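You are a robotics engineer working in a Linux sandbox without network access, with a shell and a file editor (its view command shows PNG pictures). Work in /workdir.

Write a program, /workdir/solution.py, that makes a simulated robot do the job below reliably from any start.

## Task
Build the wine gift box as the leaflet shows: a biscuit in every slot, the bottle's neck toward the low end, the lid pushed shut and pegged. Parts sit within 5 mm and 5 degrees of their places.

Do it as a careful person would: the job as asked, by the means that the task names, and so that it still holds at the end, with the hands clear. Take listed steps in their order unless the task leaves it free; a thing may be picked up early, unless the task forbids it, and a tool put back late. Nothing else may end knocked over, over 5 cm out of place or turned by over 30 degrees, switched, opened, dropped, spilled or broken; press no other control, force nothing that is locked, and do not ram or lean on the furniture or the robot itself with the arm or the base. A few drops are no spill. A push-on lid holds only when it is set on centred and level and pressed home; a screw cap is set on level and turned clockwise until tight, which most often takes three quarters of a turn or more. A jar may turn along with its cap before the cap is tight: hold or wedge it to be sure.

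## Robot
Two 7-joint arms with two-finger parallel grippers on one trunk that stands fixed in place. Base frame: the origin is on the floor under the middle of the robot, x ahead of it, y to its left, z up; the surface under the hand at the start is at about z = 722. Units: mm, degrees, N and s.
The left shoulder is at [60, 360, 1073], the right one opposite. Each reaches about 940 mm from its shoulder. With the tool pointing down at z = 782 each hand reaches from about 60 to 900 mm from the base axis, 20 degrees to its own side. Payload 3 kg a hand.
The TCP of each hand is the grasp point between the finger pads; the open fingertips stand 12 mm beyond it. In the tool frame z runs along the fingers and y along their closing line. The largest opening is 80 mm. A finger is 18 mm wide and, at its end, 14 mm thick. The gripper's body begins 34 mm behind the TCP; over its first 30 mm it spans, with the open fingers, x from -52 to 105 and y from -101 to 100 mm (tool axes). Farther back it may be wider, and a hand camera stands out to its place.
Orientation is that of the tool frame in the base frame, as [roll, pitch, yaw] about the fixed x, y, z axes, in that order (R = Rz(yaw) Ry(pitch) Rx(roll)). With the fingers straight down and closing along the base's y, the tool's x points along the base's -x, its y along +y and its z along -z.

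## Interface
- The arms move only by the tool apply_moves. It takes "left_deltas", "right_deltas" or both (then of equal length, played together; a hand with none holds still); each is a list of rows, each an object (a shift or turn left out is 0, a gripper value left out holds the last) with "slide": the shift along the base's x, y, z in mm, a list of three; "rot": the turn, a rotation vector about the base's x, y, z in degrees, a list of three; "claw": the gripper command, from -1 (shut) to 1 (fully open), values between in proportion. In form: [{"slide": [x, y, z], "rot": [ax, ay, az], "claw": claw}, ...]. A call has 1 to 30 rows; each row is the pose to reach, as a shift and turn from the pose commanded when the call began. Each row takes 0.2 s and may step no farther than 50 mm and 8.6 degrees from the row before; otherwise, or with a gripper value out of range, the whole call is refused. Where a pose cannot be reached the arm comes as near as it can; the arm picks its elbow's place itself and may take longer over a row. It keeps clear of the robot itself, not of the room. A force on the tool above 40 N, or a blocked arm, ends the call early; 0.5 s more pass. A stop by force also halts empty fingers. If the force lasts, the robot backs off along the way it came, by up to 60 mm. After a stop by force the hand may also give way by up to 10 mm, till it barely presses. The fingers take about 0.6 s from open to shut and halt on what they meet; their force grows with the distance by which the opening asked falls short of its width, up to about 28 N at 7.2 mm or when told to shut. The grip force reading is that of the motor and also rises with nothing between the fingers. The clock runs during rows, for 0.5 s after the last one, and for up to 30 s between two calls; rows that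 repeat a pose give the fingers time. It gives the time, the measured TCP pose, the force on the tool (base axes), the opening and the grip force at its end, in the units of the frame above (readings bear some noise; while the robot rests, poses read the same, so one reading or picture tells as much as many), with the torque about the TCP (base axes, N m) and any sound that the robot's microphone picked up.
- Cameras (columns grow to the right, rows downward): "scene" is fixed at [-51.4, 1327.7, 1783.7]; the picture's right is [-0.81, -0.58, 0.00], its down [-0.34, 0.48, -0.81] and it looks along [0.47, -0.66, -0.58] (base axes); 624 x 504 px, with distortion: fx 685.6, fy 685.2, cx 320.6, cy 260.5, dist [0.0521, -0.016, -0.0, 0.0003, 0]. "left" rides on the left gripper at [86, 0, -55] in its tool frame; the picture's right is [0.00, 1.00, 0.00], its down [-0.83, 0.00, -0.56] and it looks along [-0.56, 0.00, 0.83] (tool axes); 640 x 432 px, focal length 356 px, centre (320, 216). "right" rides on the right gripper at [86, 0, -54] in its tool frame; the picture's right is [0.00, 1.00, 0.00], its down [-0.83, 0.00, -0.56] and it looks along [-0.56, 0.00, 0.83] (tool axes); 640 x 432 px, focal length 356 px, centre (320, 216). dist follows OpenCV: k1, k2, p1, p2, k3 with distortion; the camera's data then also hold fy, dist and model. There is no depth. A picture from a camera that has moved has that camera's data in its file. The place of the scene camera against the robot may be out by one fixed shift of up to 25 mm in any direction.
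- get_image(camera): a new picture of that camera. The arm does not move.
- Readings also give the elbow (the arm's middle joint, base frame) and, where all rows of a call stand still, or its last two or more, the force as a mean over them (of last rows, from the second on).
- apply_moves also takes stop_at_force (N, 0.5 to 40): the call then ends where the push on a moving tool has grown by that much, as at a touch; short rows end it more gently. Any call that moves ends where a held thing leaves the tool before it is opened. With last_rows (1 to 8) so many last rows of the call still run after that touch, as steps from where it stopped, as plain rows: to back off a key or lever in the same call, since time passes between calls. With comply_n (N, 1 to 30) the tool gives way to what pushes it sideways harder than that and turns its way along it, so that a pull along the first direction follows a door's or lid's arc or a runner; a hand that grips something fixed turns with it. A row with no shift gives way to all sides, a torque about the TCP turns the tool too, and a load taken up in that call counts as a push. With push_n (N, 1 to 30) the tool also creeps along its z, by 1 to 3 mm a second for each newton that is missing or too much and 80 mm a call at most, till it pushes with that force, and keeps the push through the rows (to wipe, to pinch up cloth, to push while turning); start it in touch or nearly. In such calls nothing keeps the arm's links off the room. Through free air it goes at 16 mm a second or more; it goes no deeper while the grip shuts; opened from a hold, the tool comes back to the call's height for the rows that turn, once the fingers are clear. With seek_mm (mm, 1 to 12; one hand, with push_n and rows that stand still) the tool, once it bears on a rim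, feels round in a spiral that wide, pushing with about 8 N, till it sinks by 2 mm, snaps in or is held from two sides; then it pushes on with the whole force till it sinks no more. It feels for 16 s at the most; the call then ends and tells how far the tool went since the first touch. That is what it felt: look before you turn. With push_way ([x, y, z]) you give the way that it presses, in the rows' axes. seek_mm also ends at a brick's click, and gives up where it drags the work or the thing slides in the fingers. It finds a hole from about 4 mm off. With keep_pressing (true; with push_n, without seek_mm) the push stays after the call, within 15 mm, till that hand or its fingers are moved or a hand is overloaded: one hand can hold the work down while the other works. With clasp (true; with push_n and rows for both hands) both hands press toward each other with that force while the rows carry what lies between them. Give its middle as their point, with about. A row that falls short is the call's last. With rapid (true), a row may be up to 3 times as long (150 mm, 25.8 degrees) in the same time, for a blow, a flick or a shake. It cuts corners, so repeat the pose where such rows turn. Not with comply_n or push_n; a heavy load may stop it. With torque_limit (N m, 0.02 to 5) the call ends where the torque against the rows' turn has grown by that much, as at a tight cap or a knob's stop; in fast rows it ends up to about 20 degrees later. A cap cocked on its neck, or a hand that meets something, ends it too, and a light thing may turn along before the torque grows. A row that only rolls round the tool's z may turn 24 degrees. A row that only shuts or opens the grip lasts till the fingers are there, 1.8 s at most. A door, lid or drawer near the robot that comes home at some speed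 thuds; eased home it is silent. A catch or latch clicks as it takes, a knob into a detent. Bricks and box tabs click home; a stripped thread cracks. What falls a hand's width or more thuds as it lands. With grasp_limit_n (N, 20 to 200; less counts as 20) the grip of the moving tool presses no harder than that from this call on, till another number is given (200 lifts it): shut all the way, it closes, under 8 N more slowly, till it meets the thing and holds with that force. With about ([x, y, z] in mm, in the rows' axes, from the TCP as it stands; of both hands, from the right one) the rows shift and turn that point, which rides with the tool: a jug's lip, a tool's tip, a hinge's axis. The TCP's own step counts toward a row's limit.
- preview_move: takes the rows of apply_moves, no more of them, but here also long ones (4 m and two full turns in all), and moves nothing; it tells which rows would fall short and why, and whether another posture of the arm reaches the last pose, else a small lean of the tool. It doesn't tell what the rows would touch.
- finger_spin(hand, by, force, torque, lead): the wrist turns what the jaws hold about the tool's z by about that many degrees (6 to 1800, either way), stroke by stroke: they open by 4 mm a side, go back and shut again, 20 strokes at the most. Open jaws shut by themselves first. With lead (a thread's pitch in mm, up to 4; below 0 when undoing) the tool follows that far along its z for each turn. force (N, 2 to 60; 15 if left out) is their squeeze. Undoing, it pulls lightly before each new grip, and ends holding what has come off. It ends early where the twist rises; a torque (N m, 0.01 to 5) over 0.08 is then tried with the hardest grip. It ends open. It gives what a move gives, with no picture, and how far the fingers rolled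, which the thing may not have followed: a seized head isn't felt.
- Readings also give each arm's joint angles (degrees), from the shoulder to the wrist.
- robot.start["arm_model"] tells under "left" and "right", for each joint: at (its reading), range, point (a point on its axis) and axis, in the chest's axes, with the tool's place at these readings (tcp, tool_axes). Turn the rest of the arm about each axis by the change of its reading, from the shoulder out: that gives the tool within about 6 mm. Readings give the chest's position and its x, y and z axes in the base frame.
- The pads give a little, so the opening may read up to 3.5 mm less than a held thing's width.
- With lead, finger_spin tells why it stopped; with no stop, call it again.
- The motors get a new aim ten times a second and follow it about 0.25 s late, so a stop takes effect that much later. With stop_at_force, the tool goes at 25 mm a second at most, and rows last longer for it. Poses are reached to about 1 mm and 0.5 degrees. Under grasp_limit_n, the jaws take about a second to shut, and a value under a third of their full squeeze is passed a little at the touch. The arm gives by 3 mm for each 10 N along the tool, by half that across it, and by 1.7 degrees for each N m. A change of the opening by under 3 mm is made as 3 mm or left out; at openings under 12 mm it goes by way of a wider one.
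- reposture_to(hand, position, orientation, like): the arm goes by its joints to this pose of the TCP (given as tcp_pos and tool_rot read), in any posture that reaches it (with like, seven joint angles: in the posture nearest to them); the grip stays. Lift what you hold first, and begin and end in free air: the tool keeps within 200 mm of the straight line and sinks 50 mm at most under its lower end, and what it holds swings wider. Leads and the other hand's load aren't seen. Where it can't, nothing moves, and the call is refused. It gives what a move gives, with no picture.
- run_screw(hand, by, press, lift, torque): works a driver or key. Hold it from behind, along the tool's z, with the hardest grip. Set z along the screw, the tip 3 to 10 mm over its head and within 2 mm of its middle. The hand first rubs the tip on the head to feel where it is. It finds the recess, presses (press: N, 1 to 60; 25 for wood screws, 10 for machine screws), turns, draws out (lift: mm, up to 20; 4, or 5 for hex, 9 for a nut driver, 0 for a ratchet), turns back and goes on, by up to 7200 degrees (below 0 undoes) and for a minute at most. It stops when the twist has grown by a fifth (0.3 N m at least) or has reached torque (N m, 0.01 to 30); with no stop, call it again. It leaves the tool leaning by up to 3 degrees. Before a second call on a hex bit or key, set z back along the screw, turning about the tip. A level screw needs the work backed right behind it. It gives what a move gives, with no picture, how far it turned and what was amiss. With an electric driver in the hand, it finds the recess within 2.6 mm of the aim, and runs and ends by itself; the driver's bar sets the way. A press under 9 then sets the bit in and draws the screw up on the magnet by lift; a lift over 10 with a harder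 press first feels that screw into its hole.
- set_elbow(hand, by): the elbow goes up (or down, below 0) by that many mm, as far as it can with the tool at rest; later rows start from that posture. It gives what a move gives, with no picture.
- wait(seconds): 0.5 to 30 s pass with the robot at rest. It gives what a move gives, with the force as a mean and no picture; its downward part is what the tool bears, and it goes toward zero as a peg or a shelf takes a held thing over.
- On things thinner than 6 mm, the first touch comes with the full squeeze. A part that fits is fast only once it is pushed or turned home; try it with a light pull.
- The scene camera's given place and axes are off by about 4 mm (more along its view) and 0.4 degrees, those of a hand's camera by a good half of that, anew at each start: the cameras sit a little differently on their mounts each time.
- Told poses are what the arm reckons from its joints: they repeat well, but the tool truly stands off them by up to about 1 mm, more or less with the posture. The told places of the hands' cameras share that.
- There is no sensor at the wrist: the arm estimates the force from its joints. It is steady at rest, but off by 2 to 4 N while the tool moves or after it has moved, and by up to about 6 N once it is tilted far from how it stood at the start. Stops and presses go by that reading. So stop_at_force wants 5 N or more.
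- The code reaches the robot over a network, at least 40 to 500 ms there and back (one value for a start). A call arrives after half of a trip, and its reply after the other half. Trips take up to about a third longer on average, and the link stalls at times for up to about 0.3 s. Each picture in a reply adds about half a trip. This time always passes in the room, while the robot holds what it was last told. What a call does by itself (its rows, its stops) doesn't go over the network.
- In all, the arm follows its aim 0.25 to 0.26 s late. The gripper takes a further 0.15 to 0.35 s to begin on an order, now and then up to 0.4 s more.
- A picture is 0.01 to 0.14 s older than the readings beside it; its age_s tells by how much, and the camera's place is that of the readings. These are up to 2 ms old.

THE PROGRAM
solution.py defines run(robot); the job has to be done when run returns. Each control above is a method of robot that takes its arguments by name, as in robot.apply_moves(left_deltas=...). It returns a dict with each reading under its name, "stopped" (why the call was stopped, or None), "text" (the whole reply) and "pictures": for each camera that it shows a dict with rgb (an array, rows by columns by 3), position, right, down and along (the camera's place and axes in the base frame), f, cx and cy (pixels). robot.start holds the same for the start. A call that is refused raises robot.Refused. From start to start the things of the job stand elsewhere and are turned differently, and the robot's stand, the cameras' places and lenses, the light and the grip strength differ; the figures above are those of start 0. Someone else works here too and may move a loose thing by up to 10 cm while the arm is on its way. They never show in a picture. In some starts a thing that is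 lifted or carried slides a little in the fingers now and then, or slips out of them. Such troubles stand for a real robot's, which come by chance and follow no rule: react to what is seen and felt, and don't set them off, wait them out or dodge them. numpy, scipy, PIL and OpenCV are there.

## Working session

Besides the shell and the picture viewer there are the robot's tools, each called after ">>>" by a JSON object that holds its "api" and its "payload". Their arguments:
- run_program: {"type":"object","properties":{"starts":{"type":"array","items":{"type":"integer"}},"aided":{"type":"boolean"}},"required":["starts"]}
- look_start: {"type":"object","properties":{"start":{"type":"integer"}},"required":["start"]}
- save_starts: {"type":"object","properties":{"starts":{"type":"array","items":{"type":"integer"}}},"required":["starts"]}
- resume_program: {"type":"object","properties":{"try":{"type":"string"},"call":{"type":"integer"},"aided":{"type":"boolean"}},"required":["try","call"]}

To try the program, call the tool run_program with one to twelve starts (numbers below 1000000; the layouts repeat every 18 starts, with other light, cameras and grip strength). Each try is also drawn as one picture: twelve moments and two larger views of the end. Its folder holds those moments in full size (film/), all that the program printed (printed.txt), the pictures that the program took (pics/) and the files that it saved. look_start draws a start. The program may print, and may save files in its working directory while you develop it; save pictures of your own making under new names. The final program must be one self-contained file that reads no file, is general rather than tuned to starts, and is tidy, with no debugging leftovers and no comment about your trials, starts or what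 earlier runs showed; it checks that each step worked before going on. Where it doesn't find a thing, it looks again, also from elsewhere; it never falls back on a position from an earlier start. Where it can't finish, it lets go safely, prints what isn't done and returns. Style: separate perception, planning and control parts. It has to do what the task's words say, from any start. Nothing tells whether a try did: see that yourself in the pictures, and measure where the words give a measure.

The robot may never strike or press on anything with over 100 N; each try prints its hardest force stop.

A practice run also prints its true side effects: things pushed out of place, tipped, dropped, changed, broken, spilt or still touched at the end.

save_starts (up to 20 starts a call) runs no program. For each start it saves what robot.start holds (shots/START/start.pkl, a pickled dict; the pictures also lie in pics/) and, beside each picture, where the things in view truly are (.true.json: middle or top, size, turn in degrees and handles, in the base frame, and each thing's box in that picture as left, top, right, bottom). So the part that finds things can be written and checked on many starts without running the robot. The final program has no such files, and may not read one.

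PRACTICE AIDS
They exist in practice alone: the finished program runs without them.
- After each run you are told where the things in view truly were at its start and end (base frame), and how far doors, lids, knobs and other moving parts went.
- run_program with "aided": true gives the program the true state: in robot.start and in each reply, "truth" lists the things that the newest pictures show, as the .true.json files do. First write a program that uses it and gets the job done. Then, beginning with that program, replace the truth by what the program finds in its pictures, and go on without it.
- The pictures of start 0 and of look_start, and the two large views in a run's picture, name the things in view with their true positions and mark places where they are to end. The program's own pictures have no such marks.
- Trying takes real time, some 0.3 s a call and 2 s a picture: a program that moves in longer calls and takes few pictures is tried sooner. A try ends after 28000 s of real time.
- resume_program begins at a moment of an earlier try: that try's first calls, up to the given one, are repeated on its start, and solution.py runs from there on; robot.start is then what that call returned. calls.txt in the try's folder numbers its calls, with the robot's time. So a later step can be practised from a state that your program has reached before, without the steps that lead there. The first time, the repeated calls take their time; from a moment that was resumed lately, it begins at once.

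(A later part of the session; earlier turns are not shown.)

```bash
cd /workdir; cat src/f_eyes.py src/g_fitting.py
```

```text
# ======================================================================================
# Control: both arms, and looking with their cameras
# ======================================================================================

RESTS = {"left": tool_pose(480, 420, 1000), "right": tool_pose(480, -300, 1000, yaw=30)}
OVERVIEWS = [tool_pose(x, y, 1030, lean=12) for x, y in ((640, 450), (640, 30), (640, 240), (590, -110), (640, 680))]
MOUTH_VIEWS = [tool_pose(55, 0, 140, 0, -10), tool_pose(90, -50, 140, 90, -10)]     # in the box's frame
END_VIEWS = [tool_pose(114, 0, 135, 180), tool_pose(150, -10, 135, 125)]
CALIBRATION_VIEWS = [(0, 70, 230), (0, 56, 170), (0, 35, 200), (45, 60, 190), (85, 60, 190), (85, 80, 200),
                     (-45, 60, 190), (-90, 40, 200), (-90, 65, 190), (-150, 75, 220)]


class Arms:
    """Moves the hands over the kit and keeps what is known of the kit up to date."""

    def __init__(self, robot):
        self.left, self.right = Hand(robot, "left"), Hand(robot, "right")
        self.kit = Kit()

    def path(self, hand, start, goal, gap=0.0):
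        clearance = hand.load.clearance if hand.load else 14.0
        return route(hand.hull(gap), start, goal, self.kit.bodies(hand.load), clearance)

    def travel(self, hand, goal, gap=None):
        pace = dict(speed=hand.load.pace, turn=25) if hand.load else {}
        hand.move(*self.path(hand, hand.tool, goal, gap or 0.0), gap=gap, rest=2, **pace)

    def retire(self, hand):
        if norm(difference(hand.tool, RESTS[hand.name])) > 10:
            self.travel(hand, RESTS[hand.name])

    def face(self, hand, target, bearing, elevation, distance):
        """Turns a camera on a point; returns whether the arm reaches so far."""
        goal = viewpoint(hand.mount, target, bearing, elevation, distance)
        goal = moved(goal, Z * max(0, 15 - headroom(place(goal, hand.hull(80)), self.kit.bodies(hand.load), 10)))
        if not (within_reach(hand.name, goal) and hand.reaches(self.path(hand, hand.tool, goal))):
            return False
        self.travel(hand, goal, gap=None if hand.load else 80)
        return True

    def look(self, hand):
        picture = hand.picture()
        keep(self, hand, picture)  #D
        hands = [(hand_shape(each.gap, margin=2), each.actual) for each in (self.left, self.right)]
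        return View(picture, hand.actual, hand.mount, hands)

    def look_round(self, target, distance):
        """Pictures of a point by the left camera, from one side after another."""
        bearing = np.degrees(np.arctan2(*(target - SHOULDERS["left"])[1::-1]))
        for turn, elevations in ((0, (65, 45)), (50, (60, 45)), (-50, (60, 45)), (90, (75,)), (-90, (75,))):
            if any(self.face(self.left, target, bearing + turn, elevation, distance) for elevation in elevations):
                yield self.look(self.left)

    def survey(self):
        """Finds the board, the bottom and the peg, and calibrates the left camera on the bottom."""
        kit, hand = self.kit, self.left
        self.retire(self.right)
        views, delivered = [], kit.as_delivered()
        for goal in OVERVIEWS:
            hand.move(at_height(hand.tool, max(hand.tool[2, 3], 1000)), goal, rest=2)
            views.append(self.look(hand))
            if len(views) > 1:
                middle = np.array([650, 150, TABLE_Z + BOARD_THICKNESS])
                guesses = candidates(views, delivered, middle, 400, 5, 2, tops_only=True)
                fit = best_fit(views, delivered, guesses, (10, 10, 10, 0, 0, 2))
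                show("kit", fit)  #D
                if fit.good(0.45, 200):
                    break
        else:
            raise Trouble("the parts board was not found")
        kit.lay_out(fit.frame)
        if not self.refit(kit.bottom, views, (8, 8, 6, 0, 0, 3)):
            self.find(kit.bottom)
        views += self.calibrate()
        for view in views:
            view.mount = hand.mount
        bottom = kit.bottom.frame
        kit.lay_out(fit_shape(views, delivered, fit.frame, (10, 10, 10, 0, 0, 1)).frame)
        kit.bottom.frame = bottom
        log("board", v6(kit.board.frame), "bottom", v6(bottom), "mount", v6(hand.mount))  #D
        self.find_peg(views)
        self.calibrate_right()

    def calibrate(self):
        bottom, hand = self.kit.bottom, self.left
        middle = bottom.frame[:3, 3] - 20 * X
        views = [self.look(hand) for angles in CALIBRATION_VIEWS if self.face(hand, middle, *angles)]
        for spread in ((10, 10, 10, 0.6, 0.6, 2), (2, 2, 2, 0.3, 0.3, 0.5)):
            fits = [fit_shape([view], BOTTOM, bottom.frame, spread, self.kit.bodies(bottom)) for view in views]
            fits = [fit for fit in fits if fit.good(0.6, 30)]
            if len(fits) < 5:
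                raise Trouble("the bottom was not seen well enough")
            hand.mount, bottom.frame = calibrate(hand.mount, fits)
            for view in views:
                view.mount = hand.mount
        for fit in fits: show("cal", fit, bottom.frame)  #D
        return views

    def calibrate_right(self):
        """Finds the right camera's mount from a picture of the bottom."""
        hand, bottom = self.right, self.kit.bottom
        self.retire(self.left)
        for bearing, elevation in ((55, 45), (35, 55), (75, 45)):
            if self.face(hand, bottom.frame[:3, 3], bearing, elevation, 260):
                view = self.look(hand)
                if self.register(view, bottom, 10):
                    hand.mount = view.mount
                    return self.retire(hand)
        raise Trouble("the right camera does not see the bottom")

    def refit(self, part, views, spread, support=0.45, firm=False):
        """Fits a part, with all that is seated on it, near where it is thought to be; returns whether it is there."""
        whole, others = self.kit.assembly(part, firm)
        fit = fit_shape(views, whole, part.frame, spread, others)
        show(part.name, fit, part.frame); truth(part.name.split()[-1])  #D
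        if fit.good(support):
            self.kit.relocate(part, fit.frame)
        return fit.good(support)

    def refit_sides(self, views, along=3.0):
        for side in self.kit.sides:
            self.refit(side, views, (along, 1, 0.5, 1.5, 0.2, 0.5))

    def register(self, view, base, spread, firm=False):
        """Corrects a view's camera so that it sees the base where that is thought to be."""
        whole, others = self.kit.assembly(base, firm)
        fit = fit_shape([view], whole, base.frame, (spread, spread, spread, 0.6, 0.6, 0.6), others)
        show("register", fit, base.frame)  #D
        if fit.good(0.4, 25):
            view.mount = inv(view.tool) @ base.frame @ inv(fit.frame) @ view.camera
        return fit.good(0.4, 25)

    def find(self, part, hints=()):
        """Looks for a part that is not where it was thought to be: round there, and then round each hinted pose."""
        kit = self.kit
        self.retire(self.right)
        if part is kit.peg:
            return self.find_peg([])
        whole, others = kit.assembly(part)
        leaning = [hint @ pose(roll=roll) for hint in (part.frame, *hints) for roll in (0, -11, 11)]
        for middle in (frame[:3, 3] for frame in (part.frame, *hints)):
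            middle, views = np.r_[middle[:2], kit.surfaces()[2]], []
            for view in self.look_round(middle, 290):
                views.append(view)
                if len(views) == 1:
                    continue
                guesses = [guess for z in kit.surfaces()
                           for guess in candidates(views, whole, np.r_[middle[:2], z + part.foot], 140, 2.5, 20)
                           if abs(headroom(place(guess, part.shape.hull()), others, -2.5)) < 4]
                fit = max(best_fit(views, whole, guesses, (4, 4, 2, 3, 2, 4), others),
                          best_fit(views, whole, leaning, (6, 6, 4, 6, 3, 3), others), key=lambda one: one.merit)
                show("find " + part.name, fit); truth(part.name.split()[-1])  #D
                if fit.good(0.6, 16) or fit.good(0.35, 150):
                    return kit.relocate(part, part.alike(fit.frame, part.frame))
        raise Trouble(f"the {part.name} was not found")

    def find_peg(self, views):
        """Picks the peg out by its colour, and measures it from near by."""
        kit, hand, peg = self.kit, self.left, self.kit.peg
        height = kit.board.frame[2, 3]
        for goal in [None, *OVERVIEWS] if views else OVERVIEWS:
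            if goal is not None:
                self.travel(hand, goal, gap=80)
                views = [self.look(hand)]
            spots = [spot for view in views for spot in red_spots(view, height + 24)
                     if not view.hidden(spot[None], [(BOTTLE, kit.bottle.frame)])[0]]
            while spots:
                spot = max(spots, key=lambda one: sum(norm(one - other) < 20 for other in spots))
                middle = np.median([other for other in spots if norm(spot - other) < 20], axis=0)
                spots = [other for other in spots if norm(spot - other) >= 20]
                near = list(islice(self.look_round(middle, 170), 2))
                guesses = [pose(*seen[:2], z) for z in (height, TABLE_Z) for view in near
                           for seen in red_spots(view, z + 24) if norm(seen - middle) < 40]
                fit = best_fit(near, PEG, guesses, (5, 5, 4, 0, 0, 0), kit.bodies(peg))
                show("peg", fit); truth("peg")  #D
                if fit.good(0.55, 12):
                    peg.frame = fit.frame
                    return
        raise Trouble("the peg was not found")

    def see_box(self, tools):
        """Measures the box and its sides from these poses of the left hand, in the box's frame; returns the views."""
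        kit, hand = self.kit, self.left
        goals, views = [kit.bottom.frame @ tool for tool in tools], []
        for goal in sorted(goals, key=lambda tool: norm(difference(hand.tool, tool))):
            self.travel(hand, goal, gap=80)
            views.append(self.look(hand))
        if not self.refit(kit.bottom, views, (6, 5, 1.5, 0, 0, 2), firm=True):
            self.find(kit.bottom)
        views = [view for view in views if self.register(view, kit.bottom, 2, firm=True)]
        self.refit_sides(views, along=6)
        return views

    def see_lid(self):
        """Measures the lid at the mouth of its grooves, or part of the way in."""
        kit, lid = self.kit, self.kit.lid
        views, tilted = self.see_box(MOUTH_VIEWS), [lid.frame @ pose(pitch=pitch) for pitch in (0, -4, 4, -8)]
        fit = track(views, LID, lid.frame, (5, 5, 5, 1, 1.5, 1.5), tilted, (12, 6, 10, 1, 3, 2), kit.bodies(lid),
                    pose(-LID_HALF_LENGTH, 0, 6))
        show("lid", fit, lid.frame); truth("lid"); log("   lid in box", offset(kit.target(lid, lid.seat), fit.frame))  #D
        if not fit.good(0.45):
            raise Blocked("the lid is not seen")
        lid.frame = fit.frame

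    def see_shut_lid(self):
        """Measures how far the lid stands out over the low end."""
        kit, lid = self.kit, self.kit.lid
        views = self.see_box(END_VIEWS)
        lid.frame = kit.target(lid, lid.seat) @ pose(kit.misfit(lid, lid.seat)[0])
        if not self.refit(lid, views, (20, 1.5, 0.3, 0, 0, 0.4), 0.35):
            self.see_lid()
        log("   lid in box", offset(kit.target(lid, lid.seat), lid.frame))  #D

    def brace(self, way):
        """Sets the open left fingers against the sides at the tall end (-1) or the low end (1), and pushes them flush."""
        kit, hand = self.kit, self.left
        flush = kit.bottom.frame @ tool_pose(way * (HALF_LENGTH + 9.3), 0, 72, 90 + 90 * way)
        beside = flush @ pose(12)
        self.travel(hand, moved(beside, 40 * Z), gap=80)
        if hand.touch(beside, 25, 12) < 3 and hand.touch(flush, 12, 12) < 1.5:
            for side, wall in zip(kit.sides, kit.walls(0, 0)):
                side.frame = moved(side.frame, -way * max(way * wall[0], 0) * kit.bottom.frame[:3, 0])

    def unbrace(self):
        self.left.move(self.left.tool @ pose(6), moved(self.left.tool @ pose(6), 45 * Z), speed=50)


# ======================================================================================
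# Control: fitting a held part
# ======================================================================================

HOVER, PAST_GATE = 5.0, 5.0
EAR_SLIDE = [(-2.5, 1.7, 6), (0.7, 1.7, 6), (2.5, -1.7, 6), (4, 0.3, 5), (7, 0, 0)]     # depth, shift aside, tilt
DODGES = [(0, 0), *((0.27 * np.sqrt(k) * np.cos(2.4 * k), 0.27 * np.sqrt(k) * np.sin(2.4 * k)) for k in range(24))]


class Insertion:
    """Takes the part in a hand to its place and lowers it in, past each rim or slot, measuring as it goes."""

    def __init__(self, arms, hand, where):
        self.arms, self.kit, self.hand, self.part, self.where = arms, arms.kit, hand, hand.load, where
        self.anchor = None      # the base's pose, as seen from over the place
        self.watched = False    # whether the right camera looks on
        self.sight = None       # that camera's pose in the base's frame

    def run(self):
        """Returns whether the part is seen in its place afterwards."""
        if self.where.gates:
            self.approach()
            for gate in self.where.gates:
                self.pass_gate(gate)
            self.let_go()
        else:
            self.set_down()
        seen = self.see_result()
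        for _ in range(2):
            if seen and self.part in self.kit.yokes and self.kit.heights(self.part, self.where).max() > 4:
                self.press_down()
                seen = self.see_result()
        self.arms.retire(self.arms.right)
        return seen and self.kit.in_place(self.part, self.where)

    def tool_at(self, rise, dodge=(0, 0)):
        return self.kit.target(self.part, self.where, rise) @ pose(*dodge) @ inv(self.hand.hold)

    def lowest(self):
        """The height over its place down to which the hand can take the part."""
        points = place(self.tool_at(0), hand_shape(self.part.letting_go).hull())
        return max(self.where.release, 1 - headroom(points, self.kit.bodies(self.part), -1.5))

    def set_down(self):
        """Lowers the part by feel onto a surface."""
        self.arms.travel(self.hand, self.tool_at(self.part.clearance))
        self.hand.touch(self.tool_at(-3), 20, 8)
        self.let_go()

    def let_go(self):
        self.hand.open(self.part.letting_go)
        self.part.frame = self.kit.target(self.part, self.where)
        self.hand.rise(50 + self.where.release)

    @property
    def blind(self):
        """Whether the held part hides its place from the hand's own camera."""
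        return self.hand.load is self.kit.bottle

    def approach(self):
        """Brings the part over its place, which is looked for anew if it has been moved."""
        arms, base = self.arms, self.where.base
        for _ in range(3):
            arms.travel(self.hand, self.tool_at(self.where.gates[0] + self.part.clearance))
            if self.blind or arms.refit(base, [arms.look(self.hand)], (5, 5, 1.5, 0, 0, 2), 0.38):
                self.anchor = base.frame
                if self.where.watched:
                    self.post_watch()
                if not self.blind or self.sight is not None:
                    return
            arms.find(base)
        raise Blocked(f"the place of the {self.part.name} is not seen")

    def post_watch(self):
        """Points the right camera at the face of the part."""
        target = self.kit.target(self.part, self.where, self.where.gates[0] / 2 + 10)[:3, 3]
        across = heading(self.hand.tool @ DOWN)
        bearing = min((wrapped(across + turn) for turn in (-90, 90)), key=lambda angle: abs(angle - 55))
        bearing += np.clip(55 - bearing, -12, 55)
        self.watched = any(self.arms.face(self.arms.right, target, bearing + turn, 24, distance)
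                           for distance in (290, 340) for turn in (0, -15))
        self.watch()

    def pass_gate(self, gate):
        """Tries the measured aim and then small dodges round it; from the last gate the part goes on down."""
        for dodge in DODGES:
            self.aim(gate + HOVER, dodge)
            if self.lowest() > gate - PAST_GATE:
                raise Blocked(f"the {self.part.name} has slid too far in the fingers")
            if self.gets_past(gate, dodge) and (gate != self.where.gates[-1] or self.gets_home(dodge)):
                return
        raise Blocked(f"the {self.part.name} does not go in")

    def shift_to(self, goal):
        """Goes up first, or down last and by feel."""
        hand = self.hand
        sinking = hand.tool[2, 3] > goal[2, 3] + 1.5
        level = (hand.tool if sinking else goal)[2, 3]
        hand.move(at_height(hand.tool, level), at_height(goal, level), speed=30, turn=15, rest=1)
        if sinking:
            hand.touch(goal, 25, 8)

    def aim(self, rise, dodge):
        self.shift_to(self.tool_at(rise, dodge))
        for _ in range(3):
            self.watch()
            miss = difference(self.hand.tool, self.tool_at(rise, dodge))
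            log("   miss", miss)  #D
            self.shift_to(self.tool_at(rise, dodge))
            if norm(miss) < 3:
                break

    def gets_past(self, gate, dodge):
        """A part that is caught either stops the hand or turns between the fingers."""
        if self.part in self.kit.yokes and gate < RIM_Z:
            short = self.slide_ears_in(gate, dodge)
        else:
            short = self.hand.touch(self.tool_at(gate - PAST_GATE, dodge), 12, 8)
        at = offset(self.kit.target(self.part, self.where, gate), self.part.frame)  #D
        if short < 2.5 and self.watched:
            self.watch()
        through = short < 2.5 and self.kit.heights(self.part, self.where).max() < gate - 2
        log("   attempt", self.part.name.replace(" ", "_"), gate, int(through), *at.round(2), round(short, 1), *(self.kit.heights(self.part, self.where) - gate).round(1), *np.round(dodge, 2), *np.round([(lambda f, n: f[1] - n[1])(*self.kit.walls(self.where.frame[0, 3], 90))] if self.kit.sides[1].seated else [0], 2))  #D
        return through

    def slide_ears_in(self, gate, dodge):
        """Dips one edge of a yoke's ears into the grooves and slides it along till the other edge drops in, too."""
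        def tool_at(depth, aside, tilt):
            ears = self.kit.target(self.part, self.where, gate - depth) @ pose(dodge[0], dodge[1] + aside, EAR_Z, tilt)
            return ears @ pose(z=-EAR_Z) @ inv(self.hand.hold)

        self.hand.move(tool_at(*EAR_SLIDE[0]), speed=20, turn=12, rest=1)
        *via, goal = (tool_at(*stage) for stage in EAR_SLIDE[1:])
        return self.hand.touch(goal, 4, 13, via)

    def gets_home(self, dodge):
        goal = self.tool_at(self.lowest() or -1.5, np.add(dodge, (0, self.where.snug)))
        short = self.hand.touch(goal, 15, 8)
        log("   short", round(short, 1), "lowest", round(self.lowest(), 1))  #D
        return short < 4.5 or not self.watched

    def press_down(self):
        """Presses the shut fingers on the higher horn of a yoke that has jammed in its grooves."""
        kit, hand = self.kit, self.hand
        horn = 35 * np.sign(np.subtract(*kit.heights(self.part, self.where)))
        goal = kit.target(self.part, self.where) @ tool_pose(horn, 0, LOWEST_IN_BOX)
        goal = min((goal, goal @ pose(yaw=180)), key=lambda tool: norm(difference(hand.tool, tool)))
        hand.move(at_height(goal, hand.tool[2, 3]), speed=60, gap=0, rest=3)
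        hand.touch(goal, 25, 10)
        hand.rise(50 + self.where.release)
        hand.open(self.part.letting_go)

    def see_base(self):
        """Measures what the part is put on; returns the pictures, the right camera's last."""
        arms, base = self.arms, self.where.base
        views = [arms.look(arms.left)]
        self.kit.relocate(base, self.anchor)
        if not self.blind and not arms.refit(base, views, (1.5, 1.5, 0.5, 0, 0, 0.5), 0.6):
            arms.refit(base, views, (5, 5, 1.5, 0, 0, 2), 0.7)
            self.anchor = base.frame
        if self.watched:
            view = arms.look(arms.right)
            if self.sight is not None:
                view.mount = inv(view.tool) @ base.frame @ self.sight
            if (self.sight is not None and arms.register(view, base, 1.2)) or arms.register(view, base, 3.5):
                self.sight = inv(base.frame) @ view.camera
                views.append(view)
        return views

    def watch(self):
        """Measures the held part against its place. Between the pads it may slide and turn, but not move aside."""
        kit, hand, part, base = self.kit, self.hand, self.part, self.where.base
        views, others, pads = self.see_base(), kit.bodies(part), inv(hand.hold)
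        if part in (*kit.ends, *kit.yokes):
            self.arms.refit_sides(views)
        if len(views) == 1:
            fit = fit_shape(views, part.shape, part.frame, (1.5, 0, 1, 0, 0.5, 0), others, pads)
        else:
            turned = [hand.actual @ pose(pitch=pitch) @ hand.hold for pitch in (0, -8, 8, -16, 16)]
            fit = track(views, part.shape, part.frame, (3, 0, 3, 0, 4, 0), turned, (12, 0, 14, 0, 5, 0), others, pads)
        log("   held", offset(hand.actual, fit.frame @ pads), fit.doubt, f"{fit.matched:.0f}/{fit.visible}"); truth(part.name.split()[-1])  #D
        if fit.good(0.4):
            part.frame, hand.hold = fit.frame, inv(hand.actual) @ fit.frame
        fit = fit_shape(views[1:], part.shape, part.frame, (1.5, 1, 1.5, 0, 0, 0), others, inv(hand.hold))
        if fit.good(0.6):
            aside = offset(hand.actual, fit.frame @ inv(hand.hold))[1]
            log("   aside", round(aside, 2), fit.doubt[1].round(2))  #D
            kit.relocate(base, moved(base.frame, -aside * hand.actual[:3, 1]))

    def see_result(self):
        """Measures where the part has come to rest; returns whether it is seen there."""
        kit, part = self.kit, self.part
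        views = self.see_base() if self.where.gates else [self.arms.look(self.hand)]
        goal = kit.target(part, self.where)
        spread = np.array([4, 3, 4, 2, 2, 2 * (part is not kit.peg)])
        jammed = [goal @ pose(z=9, pitch=pitch) for pitch in (-5, 0, 5) if part in kit.yokes]
        fit = track(views, part.shape, goal, 0.4 * spread, [goal, *jammed], 1.5 * spread, kit.bodies(part))
        show("seated " + part.name, fit, goal); truth(part.name.split()[-1])  #D
        part.frame = fit.frame if fit.good(0.4, 6) else goal
        return fit.good(0.4, 6)


class LidFeed:
    """Feeds the lid in the right hand into the sides' grooves, while the left hand backs the sides."""

    def __init__(self, arms, hand, where):
        self.arms, self.kit, self.hand, self.where = arms, arms.kit, hand, where

    def lid_at(self, depth, dodge=(0, 0)):
        """The lid's pose with its front edge this far past the sides' ends."""
        far, near = self.kit.walls(HALF_LENGTH, GROOVE_Z[0])
        x = max(far[0], near[0]) + LID_HALF_LENGTH - depth
        return self.kit.bottom.frame @ pose(x, (far[1] + near[1]) / 2 + dodge[0], GROOVE_Z[0] + 0.6 + dodge[1])

    def run(self):
        """Returns whether the lid is seen in its grooves afterwards."""
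        arms, hand, lid = self.arms, self.hand, self.kit.lid
        arms.travel(hand, self.lid_at(-20) @ inv(hand.hold))
        for _ in range(4):
            self.aim()
            arms.brace(-1)
            fed = any(self.feed(dodge) for dodge in DODGES[:9])
            arms.unbrace()
            if fed:
                arms.retire(arms.left)
                hand.open(lid.opening)
                hand.rise(50)
                arms.retire(hand)
                arms.see_lid()
                return self.kit.in_place(lid, self.where)
        hand.move(self.lid_at(-30) @ inv(hand.hold), speed=30)
        raise Blocked("the lid does not go into its grooves")

    def aim(self):
        hand = self.hand
        for _ in range(3):
            self.arms.see_lid()
            hand.hold = inv(hand.actual) @ self.kit.lid.frame
            goal = self.lid_at(-8) @ inv(hand.hold)
            miss = difference(hand.tool, goal)
            log("   miss", miss)  #D
            hand.move(goal, speed=20, turn=5, rest=2)
            if norm(miss) < 2.5:
                break

    def feed(self, dodge):
        """One try; the lid is drawn back if it meets anything."""
        hand, front = self.hand, -LID_HALF_LENGTH * X
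        inward = -self.kit.bottom.frame[:3, 0]
        hand.steer(place(hand.hold, front), place(self.lid_at(-2, dodge), front))
        outside, way = hand.tool, self.kit.misfit(self.kit.lid, self.where)[0]
        log("   lid attempt", place(inv(self.lid_at(0)) @ self.kit.lid.frame, front) - front, offset(self.lid_at(0), self.kit.lid.frame)[3:])  #D
        if hand.touch(moved(outside, 14 * inward), 10, 8) < 3 and hand.touch(moved(outside, way * inward), 25, 12) < 15:
            return True
        hand.move(moved(outside, -3 * inward), speed=30, rest=2)
        return False
```

```bash
cd /workdir; cat dev/build.py dev/debug.py dev/x_drop.py dev/l.sh dev/s.sh; ls runs | tail -15
```

```text
"""build.py [final] | build.py [resume RUN LABEL] [stop LABEL] [extra FILE]"""
import sys,glob,re,pickle
a=sys.argv[1:]
src=''.join(open(f).read() for f in sorted(glob.glob('/workdir/src/*.py')))
if 'final' in a:
    src=''.join(l for l in src.splitlines(True) if not l.rstrip().endswith('#D')); src=re.sub(r'\bsay\(','print(',src)
else:
    res=None
    if 'resume' in a:
        run,label=a[a.index('resume')+1:][:2]; d=glob.glob(f'/workdir/runs/{run}*')[0]
        res=[c for c in pickle.load(open(d+'/checks.pkl','rb')) if c['label']==label][0]; res['arm_model']=None; print('resume',d.split('/')[-1],'call',res['call'])
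    src+='\n'+open('/workdir/dev/debug.py').read()+f"\nRESUME={res!r}\nSTOP={(a[a.index('stop')+1] if 'stop' in a else None)!r}\n"
    src+="_run=run\n"
    if 'extra' in a: src+=open(a[a.index('extra')+1]).read()
    src+="def run(robot): dev_run(robot,_run)\n"
open('/workdir/solution.py','w').write(src); compile(src,'solution.py','exec'); print(len(src.splitlines()),'lines')
# ---- development harness
import pickle as _pk, time as _time, os as _os
np.set_printoptions(suppress=True, precision=2, linewidth=220)
_S = dict(calls=0, shots=[], quiet=False, t0=_time.time(), checks=[])
def v6(T): return np.r_[T[:3, 3], Rotation.from_matrix(T[:3, :3]).as_euler('xyz', degrees=True)]
def log(*a):
    with open('log.txt', 'a') as f: print(*a, file=f)
def say(*a):
    log('>>', *a); print(*a)
def trace(h, rows, options):
    r = h.reading; n = h.name; last = rows[-1]
    extra = {k: v for k, v in r.items() if 'sound' in k or 'since' in k}
    log(f"#{_S['calls']} t{r['time']} {n[0]} n{len(rows)}", np.array(last.get('slide', [])), np.array(last.get('rot', [])), rows[0].get('claw', ''), options or '', '->', np.array(r[n + '_tcp_pos']), 'lag', difference(h.tool, h.actual)[:3].round(1), np.array(r[n + '_tool_rot']),
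        'F', np.array(r[n + '_wrist_force']), 'T', np.array(r[n + '_torque']), 'gap', r[n + '_finger_gap'], r[n + '_finger_force'], 'q4,7', r[n + '_joint angles'][3], r[n + '_joint angles'][6], r['stopped'] or '', extra or '')
    if r['stopped'] or 'seek_mm' in options: log('   TEXT', ' | '.join(l for l in r['text'].splitlines() if not l.startswith(('left_', 'right_', 'chest', 'time'))))
def keep(arms, h, picture):
    log(f"#{_S['calls']} picture {len(_S['shots'])}", h.name)
    _S['shots'].append(dict(picture=picture, tool=h.actual, cmd=h.tool, mount=h.mount, gap=h.gap, hands=[(x.gap,x.actual) for x in (arms.left,arms.right)], frames={p.name:p.frame for p in arms.kit.parts}, hand=h.name, call=_S['calls'], truth=_S.get('truth')))
def truth(*names):
    T = [t for t in _S.get('truth') or [] if any(n in t['name'] or (n.isdigit() and 'biscuit' in t['name']) for n in names)]
    if T: log('   truth', *[(*[int(c) for c in t['centre']], int(t['yaw']), t['tilt']) for t in T])
def show(what, fit, ref=None):
    log('   fit', what, v6(fit.frame) if ref is None else offset(ref, fit.frame), 'doubt', fit.doubt, f'{fit.matched:.0f}/{fit.visible}')
class _Counted:
    def __init__(s, robot): s._r = robot
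    def __getattr__(s, k):
        v = getattr(s._r, k)
        if k in ('start', 'Refused') or not callable(v): return v
        def call(*a, **kw):
            _S['calls'] += 1
            r = v(*a, **kw)
            if k == 'preview_move' and 'short' in r['text']: log('   preview', r['text'][:130])
            if k == 'get_image':
                _S['truth'] = r.get('truth')
                if len(_S['shots']) == 0: log('keys', list(r))
            return r
        return call
def checkpoint(job, label):
    _S['checks'].append(dict(label=label, call=_S['calls'], state=job_state(job)))
    _pk.dump(_S['checks'], open('checks.pkl', 'wb')); log(f"== {label} at call {_S['calls']} t={job.left.reading['time']} real {_time.time() - _S['t0']:.0f}")
def job_state(job):
    return dict(mounts={h.name: h.mount.tolist() for h in (job.left, job.right)}, parts={p.name: (None if p.frame is None else p.frame.tolist(), p.seated) for p in job.kit.parts})
def restore(job, state):
    for h in (job.left, job.right): h.mount = np.array(state['mounts'][h.name])
    for p in job.kit.parts:
        if p.name in state['parts']:
            f, p.seated = state['parts'][p.name]; p.frame = None if f is None else np.array(f)
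class _Stop(BaseException): pass
_steps = Job.steps
def _dev_steps(job):
    st = [(l.replace(' ', '_'), f) for l, f in _steps(job)]
    if RESUME:
        restore(job, RESUME['state']); st = st[[s[0] for s in st].index(RESUME['label']) + 1:]
    def wrap(l, f):
        def g():
            f(); checkpoint(job, l)
            if l == STOP: raise _Stop
        return g
    return [(l, wrap(l, f)) for l, f in st]
Job.steps = _dev_steps
def dev_run(robot, body):
    if RESUME:
        _S['calls'] = RESUME['call']
        r = robot.wait(seconds=0.5); st = dict(r); st['arm_model'] = RESUME['arm_model']
        st['pictures'] = {n: robot.get_image(camera=n)['pictures'][n] for n in ('left', 'right')}
        _S['calls'] += 3
    c = _Counted(robot)
    if RESUME: c.start = st
    try: body(c)
    except _Stop: pass
    except Exception:
        import traceback; say(traceback.format_exc()[-900:])
    finally:
        _pk.dump(_S['shots'], open('shots.pkl', 'wb')); print('real', round(_time.time() - _S['t0']), 'calls', _S['calls'], 'pictures', len(_S['shots']))
import zlib as _z
_PLAN = {}
_jinit = Job.__init__
def _init(job, robot):
    global STOP
    rng = np.random.default_rng(_z.crc32(np.asarray(robot.start['pictures']['left']['rgb']).tobytes()))
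    names, STOP = _GROUPS[rng.integers(len(_GROUPS))]
    for n in names: _PLAN.setdefault(n, []).append(round(rng.uniform(*_WHEN), 1))
    say('plan', _PLAN); _jinit(job, robot)
Job.__init__ = _init
_play = Hand.play
_close = Hand.close_on
def _close_on(h, part, grip):
    r = _close(h, part, grip)
    h.left_s = _PLAN[part.name].pop(0) if r and _PLAN.get(part.name) and not getattr(h, 'just', None) is part else None
    h.just = None
    return r
Hand.close_on = _close_on
def _dplay(h, frames, gap=None, **o):
    p = h.load
    if p and getattr(h, 'left_s', None) is not None and not o:
        k = max(int(h.left_s / 0.2), 0)
        if k < len(frames):
            h.left_s = None; h.just = p
            rows = h.rows(frames[:k + 4]); rows[k]['claw'] = (p.width + 5) / 40 - 1
            h.note(h.robot.apply_moves(**{h.name + '_deltas': rows})); h.tool = h.actual
            log('   DROP', p.name, v6(p.frame))
            return _play(h, [h.tool], 0.0)
        h.left_s -= 0.2 * len(frames) + 0.5
    return _play(h, frames, gap, **o)
Hand.play = _dplay
_WHEN = (1.5, 6)
_GROUPS = [([f'biscuit {k}' for k in range(1, 7)], 'biscuit_6'),
           (['far side', 'near side', 'near side', 'tall end', 'low end'], 'low_end'),
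           (['tall end', 'low end', 'body yoke', 'neck yoke', 'bottle', 'lid', 'peg'], None),
           (['bottle', 'lid', 'peg'], None)]
#!/bin/bash
# l.sh RUN [from-pattern] : compact log
f=$(ls -d /workdir/runs/$1*/ | head -1)log.txt
sed -e 's/stopped in row \([0-9]*\).*as was asked.*/STOP\1/' -e 's/T \[[^]]*\] //' -e "s/{'stop_at_force': \([0-9]*\)}/saf\1/" -e 's/\[0\. 0\. 0\.\]//' -e 's/  */ /g' $f | grep -v -e TEXT | cut -c1-${2:-200}
#!/bin/bash
# s.sh RUN FROM [TO] : very compact log between labels
bash /workdir/dev/l.sh $1 400 | sed -n "/== $2/,/== ${3:-zzz}/p" | grep -v -e '^ truth (7[0-9][0-9], 19[0-9], 743' -e picture -e '^ preview' -e fingers | sed -e 's/ doubt \[[^]]*\]//' -e 's/ q4,7.*\(STOP.*\)/ \1/' -e 's/ q4,7 [-0-9. ]*//' -e 's/ t[0-9.]* / /' -e 's/ lag \[[^]]*\]//' -e 's/\(\.[0-9][0-9]\)[0-9]*/\1/g' -e 's/\[ /[/g' -e 's/-*0\. /0 /g' | cut -c1-${4:-150}
025_start35
025_start36
025_start37
026_start38
026_start39
026_start40
026_start41
026_start42
026_start43
026_start44
026_start45
026_start46
026_start47
026_start48
026_start49
```

```bash
cd /workdir; for s in 39 47 45 44; do echo "=== $s"; cat runs/026_start$s/printed.txt | cut -c1-200; done; bash dev/s.sh 026_start39 bottle | tail -40
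```

```text
=== 39
plan {'bottle': [4.9], 'lid': [3.4], 'peg': [5.2]}
Trying again: the bottle slipped out of the fingers.
Trying again: the lid slipped out of the fingers.
Stopped: there is no way to take the lid. Not done: start_lid, shut_lid, peg.
real 994 calls 477 pictures 144
=== 47
plan {'tall end': [2.6], 'low end': [1.8], 'body yoke': [5.4], 'neck yoke': [4.2], 'bottle': [2.1], 'lid': [3.0], 'peg': [3.9]}
Trying again: the tall end slipped out of the fingers.
Trying again: the low end slipped out of the fingers.
Trying again: the body yoke slipped out of the fingers.
Trying again: the neck yoke slipped out of the fingers.
Trying again: the bottle slipped out of the fingers.
Trying again: the lid slipped out of the fingers.
Stopped: there is no way to take the lid. Not done: start_lid, shut_lid, peg.
real 1186 calls 526 pictures 146
=== 45
plan {'tall end': [2.3], 'low end': [3.3], 'body yoke': [3.1], 'neck yoke': [5.3], 'bottle': [2.4], 'lid': [5.9], 'peg': [4.0]}
Trying again: the tall end slipped out of the fingers.
Trying again: the low end slipped out of the fingers.
Trying again: the body yoke slipped out of the fingers.
Trying again: the neck yoke slipped out of the fingers.
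Trying again: the bottle slipped out of the fingers.
Trying again: the lid slipped out of the fingers.
Stopped: there is no way to take the lid. Not done: start_lid, shut_lid, peg.
real 1074 calls 529 pictures 146
=== 44
plan {'bottle': [1.9], 'lid': [4.2], 'peg': [5.7]}
Trying again: the bottle slipped out of the fingers.
Trying again: the lid slipped out of the fingers.
Stopped: the lid was not found. Not done: start_lid, shut_lid, peg.
real 1170 calls 486 pictures 144
== bottle at call 455 t=746.7 real 934
#456 l n16 [-298.11 191.9 81.49] [0.43 0.44 89.3 ] -> [480.2 420.4 999.7] [-179.9 -0.3 179.8] F [1.3 0.3 -0.8] gap 59.2 0.1
grip lid [791.87 -145. 769.07 0 0 0.13]
#458 r n14 [311.87 155. -195.93] [0 0 -29.87] 0.0 -> [791.9 -144.5 803.3] [-179.9 -0.1 -179.7] F [-1.1 0 0.7] gap 40.0 0.0
 fit lid [-0.98 1.32 -0.36 0 0 0.08] 37/56
 truth (725, -145, 759, 0, 0) (566, 148, 750, -95, 0)
#460 r n2 [-0.99 1.41 -19.36] [0 0 0.08] -> [791.1 -143.9 784.2] [-179.9 -0.1 -179.7] F [-0.8 0.3 1.4] gap 40.0 0.1
#461 r n6 [0 0 -16.] [0 0 0.] saf12 -> [791. -143.4 768.5] [-179.9 -0.1 -179.7] F [0.5 0 1.3] gap 40.0 0.0
#462 r n1 [0 0 0.] -1.0 -> [791. -143.4 768.4] [-179.9 -0.1 -179.7] F [0.5 -0.1 1.3] gap 17.8 22.6
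#463 r n2 [0 0 0.] -> [790.9 -143.4 768.4] [-179.9 -0.1 -179.7] F [0.6 -0.1 1.2] gap 17.8 23.3
#464 r n6 [0 0 25.] -> [790.6 -143.5 793.3] [-179.9 0 -179.7] F [0.4 -0.1 0.3] gap 17.8 22.9
 DROP lid [724.14 -135.51 853.73 0.1 0.1 -9.9 ]
#466 r n1 [0 0 0.] -1.0 -> [789.4 -146.9 875.5] [179.8 -0.1 170.2] F [-0.5 0.2 2.2] gap 0.0 17.8
#467 r n6 [0 0 30.] -> [789.5 -146.8 905. ] [179.8 -0.1 170.2] F [-0.9 -0.5 1. ] gap 0.0 18.1
#468 r n13 [-309.2 -153.1 95.7] [-0.06 -0.22 39.9 ] -> [479.9 -300.2 1000.6] [180 0.2 -149.7] F [-0.3 0.7 0.9] gap 0.0 18.0
#470 l n18 [157.41 -490.4 -72.19] [-5.14 -15.5 -36.48] 1.0 -> [637.6 -70.3 927.5] [-179.8 15.9 143.5] F [0.1 4.1 0.3] gap 80.0 0.0
#473 l n11 [29.25 -78.54 22.1 ] [3.15 15.16 49.71] 1.0 -> [666.5 -148.4 949.1] [179.9 1. -166.6] F [0.9 1.6 -0.4] gap 80.0 0.1
 fit find lid [725.01 -143.58 746.56 -0.25 -0.77 -0.03] 140/178
 truth (725, -144, 759, 0, 0) (566, 148, 750, -95, 0)
>> Stopped: there is no way to take the lid. Not done: start_lid, shut_lid, peg.
#477 l n20 [-186.65 568.94 50.09] [-0.12 1. -13.28] -> [479.7 420.3 999.4] [179.9 -0.1 -179.7] F [1. 1.7 -1. ] gap 80.0 0.0
```

```bash
cd /workdir; cat src/c_vision.py
```

```text
# ======================================================================================
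# Perception: fitting shapes to pictures
# ======================================================================================

PROFILE_STEP = 0.5


def camera_pose(picture):
    frame = np.eye(4)
    axes = np.array([picture["right"], picture["down"], picture["along"]], float).T
    frame[:3, :3] = Rotation.from_matrix(axes).as_matrix()
    frame[:3, 3] = picture["position"]
    return frame


class View:
    """A hand camera's picture, with the tool's pose, the camera's mount on it and the hands that block the sight."""

    def __init__(self, picture, tool, mount, hands):
        self.rgb = np.asarray(picture["rgb"], np.float32)
        self.focal = np.array([picture["f"], picture.get("fy", picture["f"])])
        self.centre = np.array([picture["cx"], picture["cy"]]) - 0.5
        self.lens = np.asarray(picture.get("dist", np.zeros(5)), float)
        self.tool, self.mount, self.hands = tool, mount, hands

    @property
    def camera(self):
        return self.tool @ self.mount

    def project(self, points):
        local = place(inv(self.camera), points)
        flat = local[..., :2] / np.maximum(local[..., 2:], 1.0)
        square = np.minimum((flat ** 2).sum(-1, keepdims=True), 2.0)
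        return flat * (1 + self.lens[0] * square + self.lens[1] * square ** 2) * self.focal + self.centre

    def ray(self, pixel):
        flat = (np.asarray(pixel, float) - self.centre) / self.focal
        square = flat @ flat
        flat = flat / (1 + self.lens[0] * square + self.lens[1] * square ** 2)
        return unit(self.camera[:3, :3] @ np.r_[flat, 1.0])

    def shows(self, points, border=3):
        pixels = self.project(points)
        ahead = place(inv(self.camera), points)[..., 2] > 15
        return ahead & ((pixels > border) & (pixels < np.array(self.rgb.shape[1::-1]) - border)).all(-1)

    def colours(self, pixels):
        grid = pixels.reshape(-1, pixels.shape[-2], 2).astype(np.float32)
        values = cv2.remap(self.rgb, grid, None, cv2.INTER_LINEAR, borderMode=cv2.BORDER_REPLICATE)
        return values.reshape(*pixels.shape[:-1], 3)

    def hidden(self, points, bodies):
        """Which points lie behind a hand or one of these (shape, pose) bodies."""
        covered = np.zeros(len(points), bool)
        for shape, frame in [*bodies, *self.hands]:
            for own, low, high in shape.blocks:
                back = inv(frame @ own)
                eye = place(back, self.camera[:3, 3])
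                sight = place(back, points) - eye + 1e-9
                near, far = (low + 0.3 - eye) / sight, (high - 0.3 - eye) / sight
                enters, leaves = np.minimum(near, far).max(1), np.maximum(near, far).min(1)
                covered |= (enters < leaves) & (enters < 1) & (enters > 0)
        return covered


class Probe:
    """How sharply a picture changes across each visible edge piece of a posed shape."""

    def __init__(self, view, shape, frame, others, spread):
        eye = place(inv(frame), view.camera[:3, 3])
        edges = shape.edges_from(eye)
        ends = place(frame, edges[:, :6].reshape(-1, 3))
        seen = view.shows(ends) & ~view.hidden(ends, [*others, (shape, frame)])
        facing = (unit(eye - edges[:, :3]) * edges[:, 6:9]).sum(1) > 0.2
        long_enough = norm(np.diff(view.project(ends).reshape(-1, 2, 2), axis=1)[:, 0], axis=1) > 2
        edges = edges[seen.reshape(-1, 2).all(1) & facing & long_enough]
        self.view, self.count = view, len(edges)
        if not self.count:
            return
        self.points = (edges[:, :3] + edges[:, 3:6]) / 2
        self.pixels = view.project(place(frame, self.points))
        dots = view.project(place(frame, np.linspace(edges[:, :3], edges[:, 3:6], 11, axis=1)[:, 1:-1]))
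        normals = unit(dots[:, -1] - dots[:, 0]) @ np.array([[0, 1], [-1, 0]])
        inward = view.project(place(frame, self.points + 0.2 * edges[:, 9:12])) - self.pixels
        self.normals = normals * np.sign((normals * inward).sum(1))[:, None]
        self.rates = np.stack([self.shift(frame @ nudge(0.01 * step)) / 0.01 for step in np.eye(6)], 1)
        self.reach = int(min(np.max(np.abs(self.rates) @ spread) + 5, 70))
        self.steps = np.arange(-self.reach, self.reach + 0.1, PROFILE_STEP)
        across = self.steps[None, None, :, None] * self.normals[:, None, None]
        colours = view.colours(dots[:, :, None] + across).mean(1)
        slope = gaussian_filter1d(colours, 1.4, axis=1, order=1, mode="nearest") / PROFILE_STEP
        tone, grey = edges[:, 12:], slope.mean(2)
        change = np.hypot(grey, 1.5 * norm(slope - grey[..., None], axis=2))
        self.slope = np.where(tone == EITHER, change, np.maximum(tone * grey, 0))
        contrast = self.slope / (uniform_filter1d(colours.mean(2), 13, axis=1) + 25)
        self.strength = contrast ** 2 / (contrast ** 2 + 0.035 ** 2)

    def shift(self, frame):
        """How far each piece moves across itself in the picture when the shape takes this pose."""
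        return ((self.view.project(place(frame, self.points)) - self.pixels) * self.normals).sum(1)

    def peaks(self):
        inner = self.slope[:, 1:-1]
        tops = (inner >= self.slope[:, :-2]) & (inner > self.slope[:, 2:])
        return np.pad(tops, ((0, 0), (1, 1))) * self.strength

    def scores(self, steps, cell):
        """The edge strength that the shape gathers after each of these small steps."""
        peaks = self.peaks()
        widths = np.round(norm(self.rates * cell, axis=1) / 2 / PROFILE_STEP).astype(int)
        total = np.zeros(len(steps), np.float32)
        for row, rate, width in zip(peaks, self.rates, widths):
            row = gaussian_filter1d(maximum_filter1d(row, 2 * width + 3), 1.0)
            total += np.interp(steps @ rate, self.steps, row, left=0, right=0)
        return total

    def nearest(self, window):
        """For each piece the place of the best edge within the window, and that edge's strength."""
        merit = self.peaks() * np.exp(-0.5 * (self.steps / (0.7 * window)) ** 2) * (np.abs(self.steps) <= window)
        rows, best = np.arange(self.count), np.clip(merit.argmax(1), 1, len(self.steps) - 2)
        before, top, after = (self.slope[rows, best + k] for k in (-1, 0, 1))
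        fraction = np.clip(0.5 * (before - after) / np.minimum(before - 2 * top + after, -1e-6), -1, 1)
        return self.steps[best] + fraction * PROFILE_STEP, self.strength[rows, best] * (merit.max(1) > 0)


@dataclass
class Fit:
    frame: np.ndarray
    visible: int = 0
    matched: float = 0.0
    doubt: np.ndarray = None
    marks: tuple = ()

    @property
    def support(self):
        """The share of the visible edge pieces that the picture bears out."""
        return self.matched / max(self.visible, 1)

    @property
    def merit(self):
        return self.matched * self.support

    def good(self, support=0.5, pieces=8):
        return bool(self.support >= support and self.matched >= pieces)


def probes_of(views, shape, frame, others, spread):
    probes = [Probe(view, shape, frame, others, spread) for view in views]
    return [probe for probe in probes if probe.count]


def best_step(probes, spread, cells=40000):
    """Searches the poses within the spread, first coarsely and then finely, for the best edge score."""
    rates = np.percentile(np.abs(np.concatenate([probe.rates for probe in probes])), 90, axis=0)
    best, extent = np.zeros(6), np.array(spread, float)
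    for _ in range(2):
        grain = 0.7
        while np.prod(2 * np.round(extent * rates / grain) + 1) > cells:
            grain *= 1.15
        halves = np.round(extent * rates / grain).astype(int)
        cell = np.where(halves > 0, extent / np.maximum(halves, 1), 0)
        axes = [middle + size * np.arange(-half, half + 1) for middle, size, half in zip(best, cell, halves)]
        steps = np.stack(np.meshgrid(*axes, indexing="ij"), -1).reshape(-1, 6)
        score = sum(probe.scores(steps, cell) for probe in probes)
        score = score - 0.02 * score.max() * ((steps / (spread + 1e-6)) ** 2).sum(1)
        best = steps[score.argmax()]
        if grain < 1:
            break
        extent = np.minimum(extent, 2 * grain / (rates + 1e-6))
    return best


def fit_shape(views, shape, guess, spread, others=(), pivot=np.eye(4)):
    """Finds a shape's pose near a guess; spread bounds the shift and turn about the pivot, in its axes."""
    spread = np.array(spread, float)
    shape = Group([(shape, np.eye(4))], pivot)
    guess = guess @ pivot
    probes = probes_of(views, shape, guess, others, spread)
    if not probes:
        return Fit(guess @ inv(pivot), doubt=spread)
    frame = guess @ nudge(best_step(probes, spread))
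    prior = np.diag(1 / (0.5 * spread + 1e-4) ** 2)
    for window in (3.0, 2.0, 1.5, 1.5):
        probes = probes_of(views, shape, frame, others, np.zeros(6))
        if not probes:
            return Fit(guess @ inv(pivot), doubt=spread)
        found = [probe.nearest(window) for probe in probes]
        misses, strengths = (np.concatenate(part) for part in zip(*found))
        rates = np.concatenate([probe.rates for probe in probes])
        step = np.zeros(6)
        for _ in range(6):
            left = misses - rates @ step
            weights = strengths / (1 + (left / (0.3 * window)) ** 2) ** 2 / 0.6 ** 2
            information = rates.T @ (weights[:, None] * rates) + prior
            step = np.linalg.solve(information, rates.T @ (weights * misses) - prior @ offset(guess, frame))
        frame = frame @ nudge(step)
    marks = [(probe.view, place(pivot, probe.points), probe.pixels + miss[:, None] * probe.normals,
              probe.normals, strength) for probe, (miss, strength) in zip(probes, found)]
    matched = (np.minimum(2 * strengths, 1) * (np.abs(left) < 1.0)).sum()
    return Fit(frame @ inv(pivot), len(misses), matched, np.sqrt(np.diag(inv(information))), marks)


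def calibrate(mount, fits):
    """The camera's mount, and the pose of a level thing, that best explain its edges as seen from many sides."""
    frame = levelled(fits[0].frame)

    def unpack(values):
        return mount @ nudge(values[:6]), frame @ pose(*values[6:9], yaw=values[9])

    def misses(values):
        trial, thing = unpack(values)
        errors = [values[:3] / 10, values[3:6] / 2]
        for view, points, pixels, normals, strengths in (mark for fit in fits for mark in fit.marks):
            view.mount = trial
            errors.append(((view.project(place(thing, points)) - pixels) * normals).sum(1) * strengths)
        return np.concatenate(errors)

    return unpack(least_squares(misses, np.zeros(10), loss="soft_l1", f_scale=0.5).x)


def centred_on_fingers(view, gap):
    """The camera's mount, shifted sideways so that the fingers are where the picture shows them."""
    view = copy(view)
    view.hands = []
    fits = [fit_shape([view], pad_shape(way * (gap / 2 + 9.8)), view.tool, (0, 4, 0, 0, 0, 0)) for way in (-1, 1)]
    shift = np.mean([offset(view.tool, fit.frame)[1] for fit in fits])
    log("   fingers", np.array([(offset(view.tool, fit.frame)[1], fit.matched) for fit in fits]).ravel())  #D
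    return pose(y=-shift) @ view.mount if all(fit.good(0.7, 3) for fit in fits) else view.mount


# ======================================================================================
# Perception: searching far and wide
# ======================================================================================

DIRECTIONS = 16


def edge_maps(view, xs, ys, z):
    """For each direction, how clearly a picture brightens that way on a level plane."""
    fine = [np.linspace(axis[0], axis[-1], 2 * len(axis) - 1) for axis in (xs, ys)]
    points = np.stack([*np.meshgrid(*fine, indexing="ij"), np.full((len(fine[0]), len(fine[1])), z)], -1)
    shade = gaussian_filter(np.log(view.colours(view.project(points)).mean(-1) + 25), 0.8)
    along_x, along_y = np.gradient(shade)
    square = along_x ** 2 + along_y ** 2
    strength = view.shows(points, 8) * square / (square + 0.04 ** 2)
    angle = np.degrees(np.arctan2(along_y, along_x))
    layers = (strength * (np.abs(wrapped(angle - 360 * k / DIRECTIONS)) < 20) for k in range(DIRECTIONS))
    return np.array([cv2.dilate(layer.astype(np.float32), np.ones((3, 3)))[::2, ::2] for layer in layers])


def edge_ways(edges, sight):
    """The direction that leads across each edge into its face, as seen along the sight on a level plane."""
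    along, inward = (vectors[:, :2] - np.outer(vectors[:, 2], sight[:2] / sight[2])
                     for vectors in (edges[:, 3:6] - edges[:, :3], edges[:, 9:12]))
    across = along @ np.array([[0, 1], [-1, 0]])
    across *= np.where((across * inward).sum(1) < 0, -1, 1)[:, None]
    return np.round(np.arctan2(across[:, 1], across[:, 0]) * DIRECTIONS / (2 * np.pi)).astype(int)


def candidates(views, shape, middle, radius, cell, count, tops_only=False):
    """The level poses round a point and as high as it, at any heading, where the shape's flatter edges fit best."""
    edges = shape.edges_from(1000 * Z)
    edges = edges[edges[:, 8] > 0.75 if tops_only else np.abs(unit(edges[:, 3:6] - edges[:, :3])[:, 2]) < 0.65]
    edges = edges[::len(edges) // 110 + 1]
    levels = 2 * np.round((edges[:, 2] + edges[:, 5]) / 4)
    extent = norm(edges[:, :2] + edges[:, 3:5], axis=1).max() / 2
    inner, border = int(radius / cell), int(extent / cell) + 2
    xs, ys = (centre + cell * np.arange(-inner - border, inner + border + 1) for centre in middle[:2])
    maps = [{level: edge_maps(view, xs, ys, middle[2] + level) for level in set(levels)} for view in views]
    size, found = 2 * inner + 1, []
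    for yaw in np.arange(0, 360, min(6.0, np.degrees(1.3 * cell / extent))):
        turned = place(pose(yaw=yaw), edges[:, :12].reshape(-1, 3)).reshape(-1, 12)
        cells = border + np.round((turned[:, :2] + turned[:, 3:5]) / 2 / cell).astype(int)
        score = np.zeros((size, size), np.float32)
        for view, layers in zip(views, maps):
            sight = unit(middle - view.camera[:3, 3])
            pieces = zip(cells, edge_ways(turned, sight), levels, edges[:, 12])
            for (i, j), way, level, tone in compress(pieces, turned[:, 6:9] @ sight < -0.2):
                bright, dark = (layers[level][(way + turn) % DIRECTIONS, i:i + size, j:j + size]
                                for turn in (0, DIRECTIONS // 2))
                score += bright if tone == BRIGHT else dark if tone == DARK else np.maximum(bright, dark)
        tops = np.argwhere((score == maximum_filter(score, 9)) & (score > 0.6 * score.max()))
        found += sorted((score[i, j], xs[border + i], ys[border + j], yaw) for i, j in tops)[-20:]
    chosen = []
    for _, x, y, yaw in sorted(found, reverse=True):
        if len(chosen) < count and all(np.hypot(x - u, y - v) > 3 * cell or abs(wrapped(yaw - w)) > 15
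                                       for u, v, w in chosen):
            chosen.append((x, y, yaw))
    return [pose(x, y, middle[2], yaw=yaw) for x, y, yaw in chosen]


def best_fit(views, shape, guesses, spread, others=(), pivot=np.eye(4)):
    fits = [fit_shape(views, shape, guess, spread, others, pivot) for guess in guesses]
    return max(fits, key=lambda fit: fit.merit, default=Fit(np.eye(4)))


def track(views, shape, guess, spread, wider, wide_spread, others=(), pivot=np.eye(4)):
    """Fits a shape close to the guess, unless a search round the wider guesses explains the pictures clearly better."""
    close = fit_shape(views, shape, guess, spread, others, pivot)
    if close.good(0.8):
        return close
    wide = best_fit(views, shape, wider, wide_spread, others, pivot)
    return wide if wide.merit > 1.25 * close.merit + 2 and wide.support > close.support + 0.1 else close


def red_spots(view, z):
    """The points at this height behind the picture's orange-red spots of about the peg's size."""
    red, green, blue = np.moveaxis(cv2.GaussianBlur(view.rgb, (0, 0), 1.0) + 4, -1, 0)
    mask = (red > 1.45 * green) & (red > green + 25) & (red - green > 0.74 * (red - blue))
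    count, labels, stats, middles = cv2.connectedComponentsWithStats(mask.astype(np.uint8))
    eye, spots = view.camera[:3, 3], []
    for label in range(1, count):
        (width, height, area), ray = stats[label, 2:], view.ray(middles[label])
        distance = (z - eye[2]) / min(ray[2], -1e-3)
        scale = distance * (ray @ view.camera[:3, 2]) ** 1.5 / view.focal[0]
        if 80 < area * scale ** 2 < 800 and max(width, height) * scale < 60 and distance < 600:
            if np.median((red / green)[labels == label]) < 3.3:
                spots.append(eye + distance * ray)
    return spots
```

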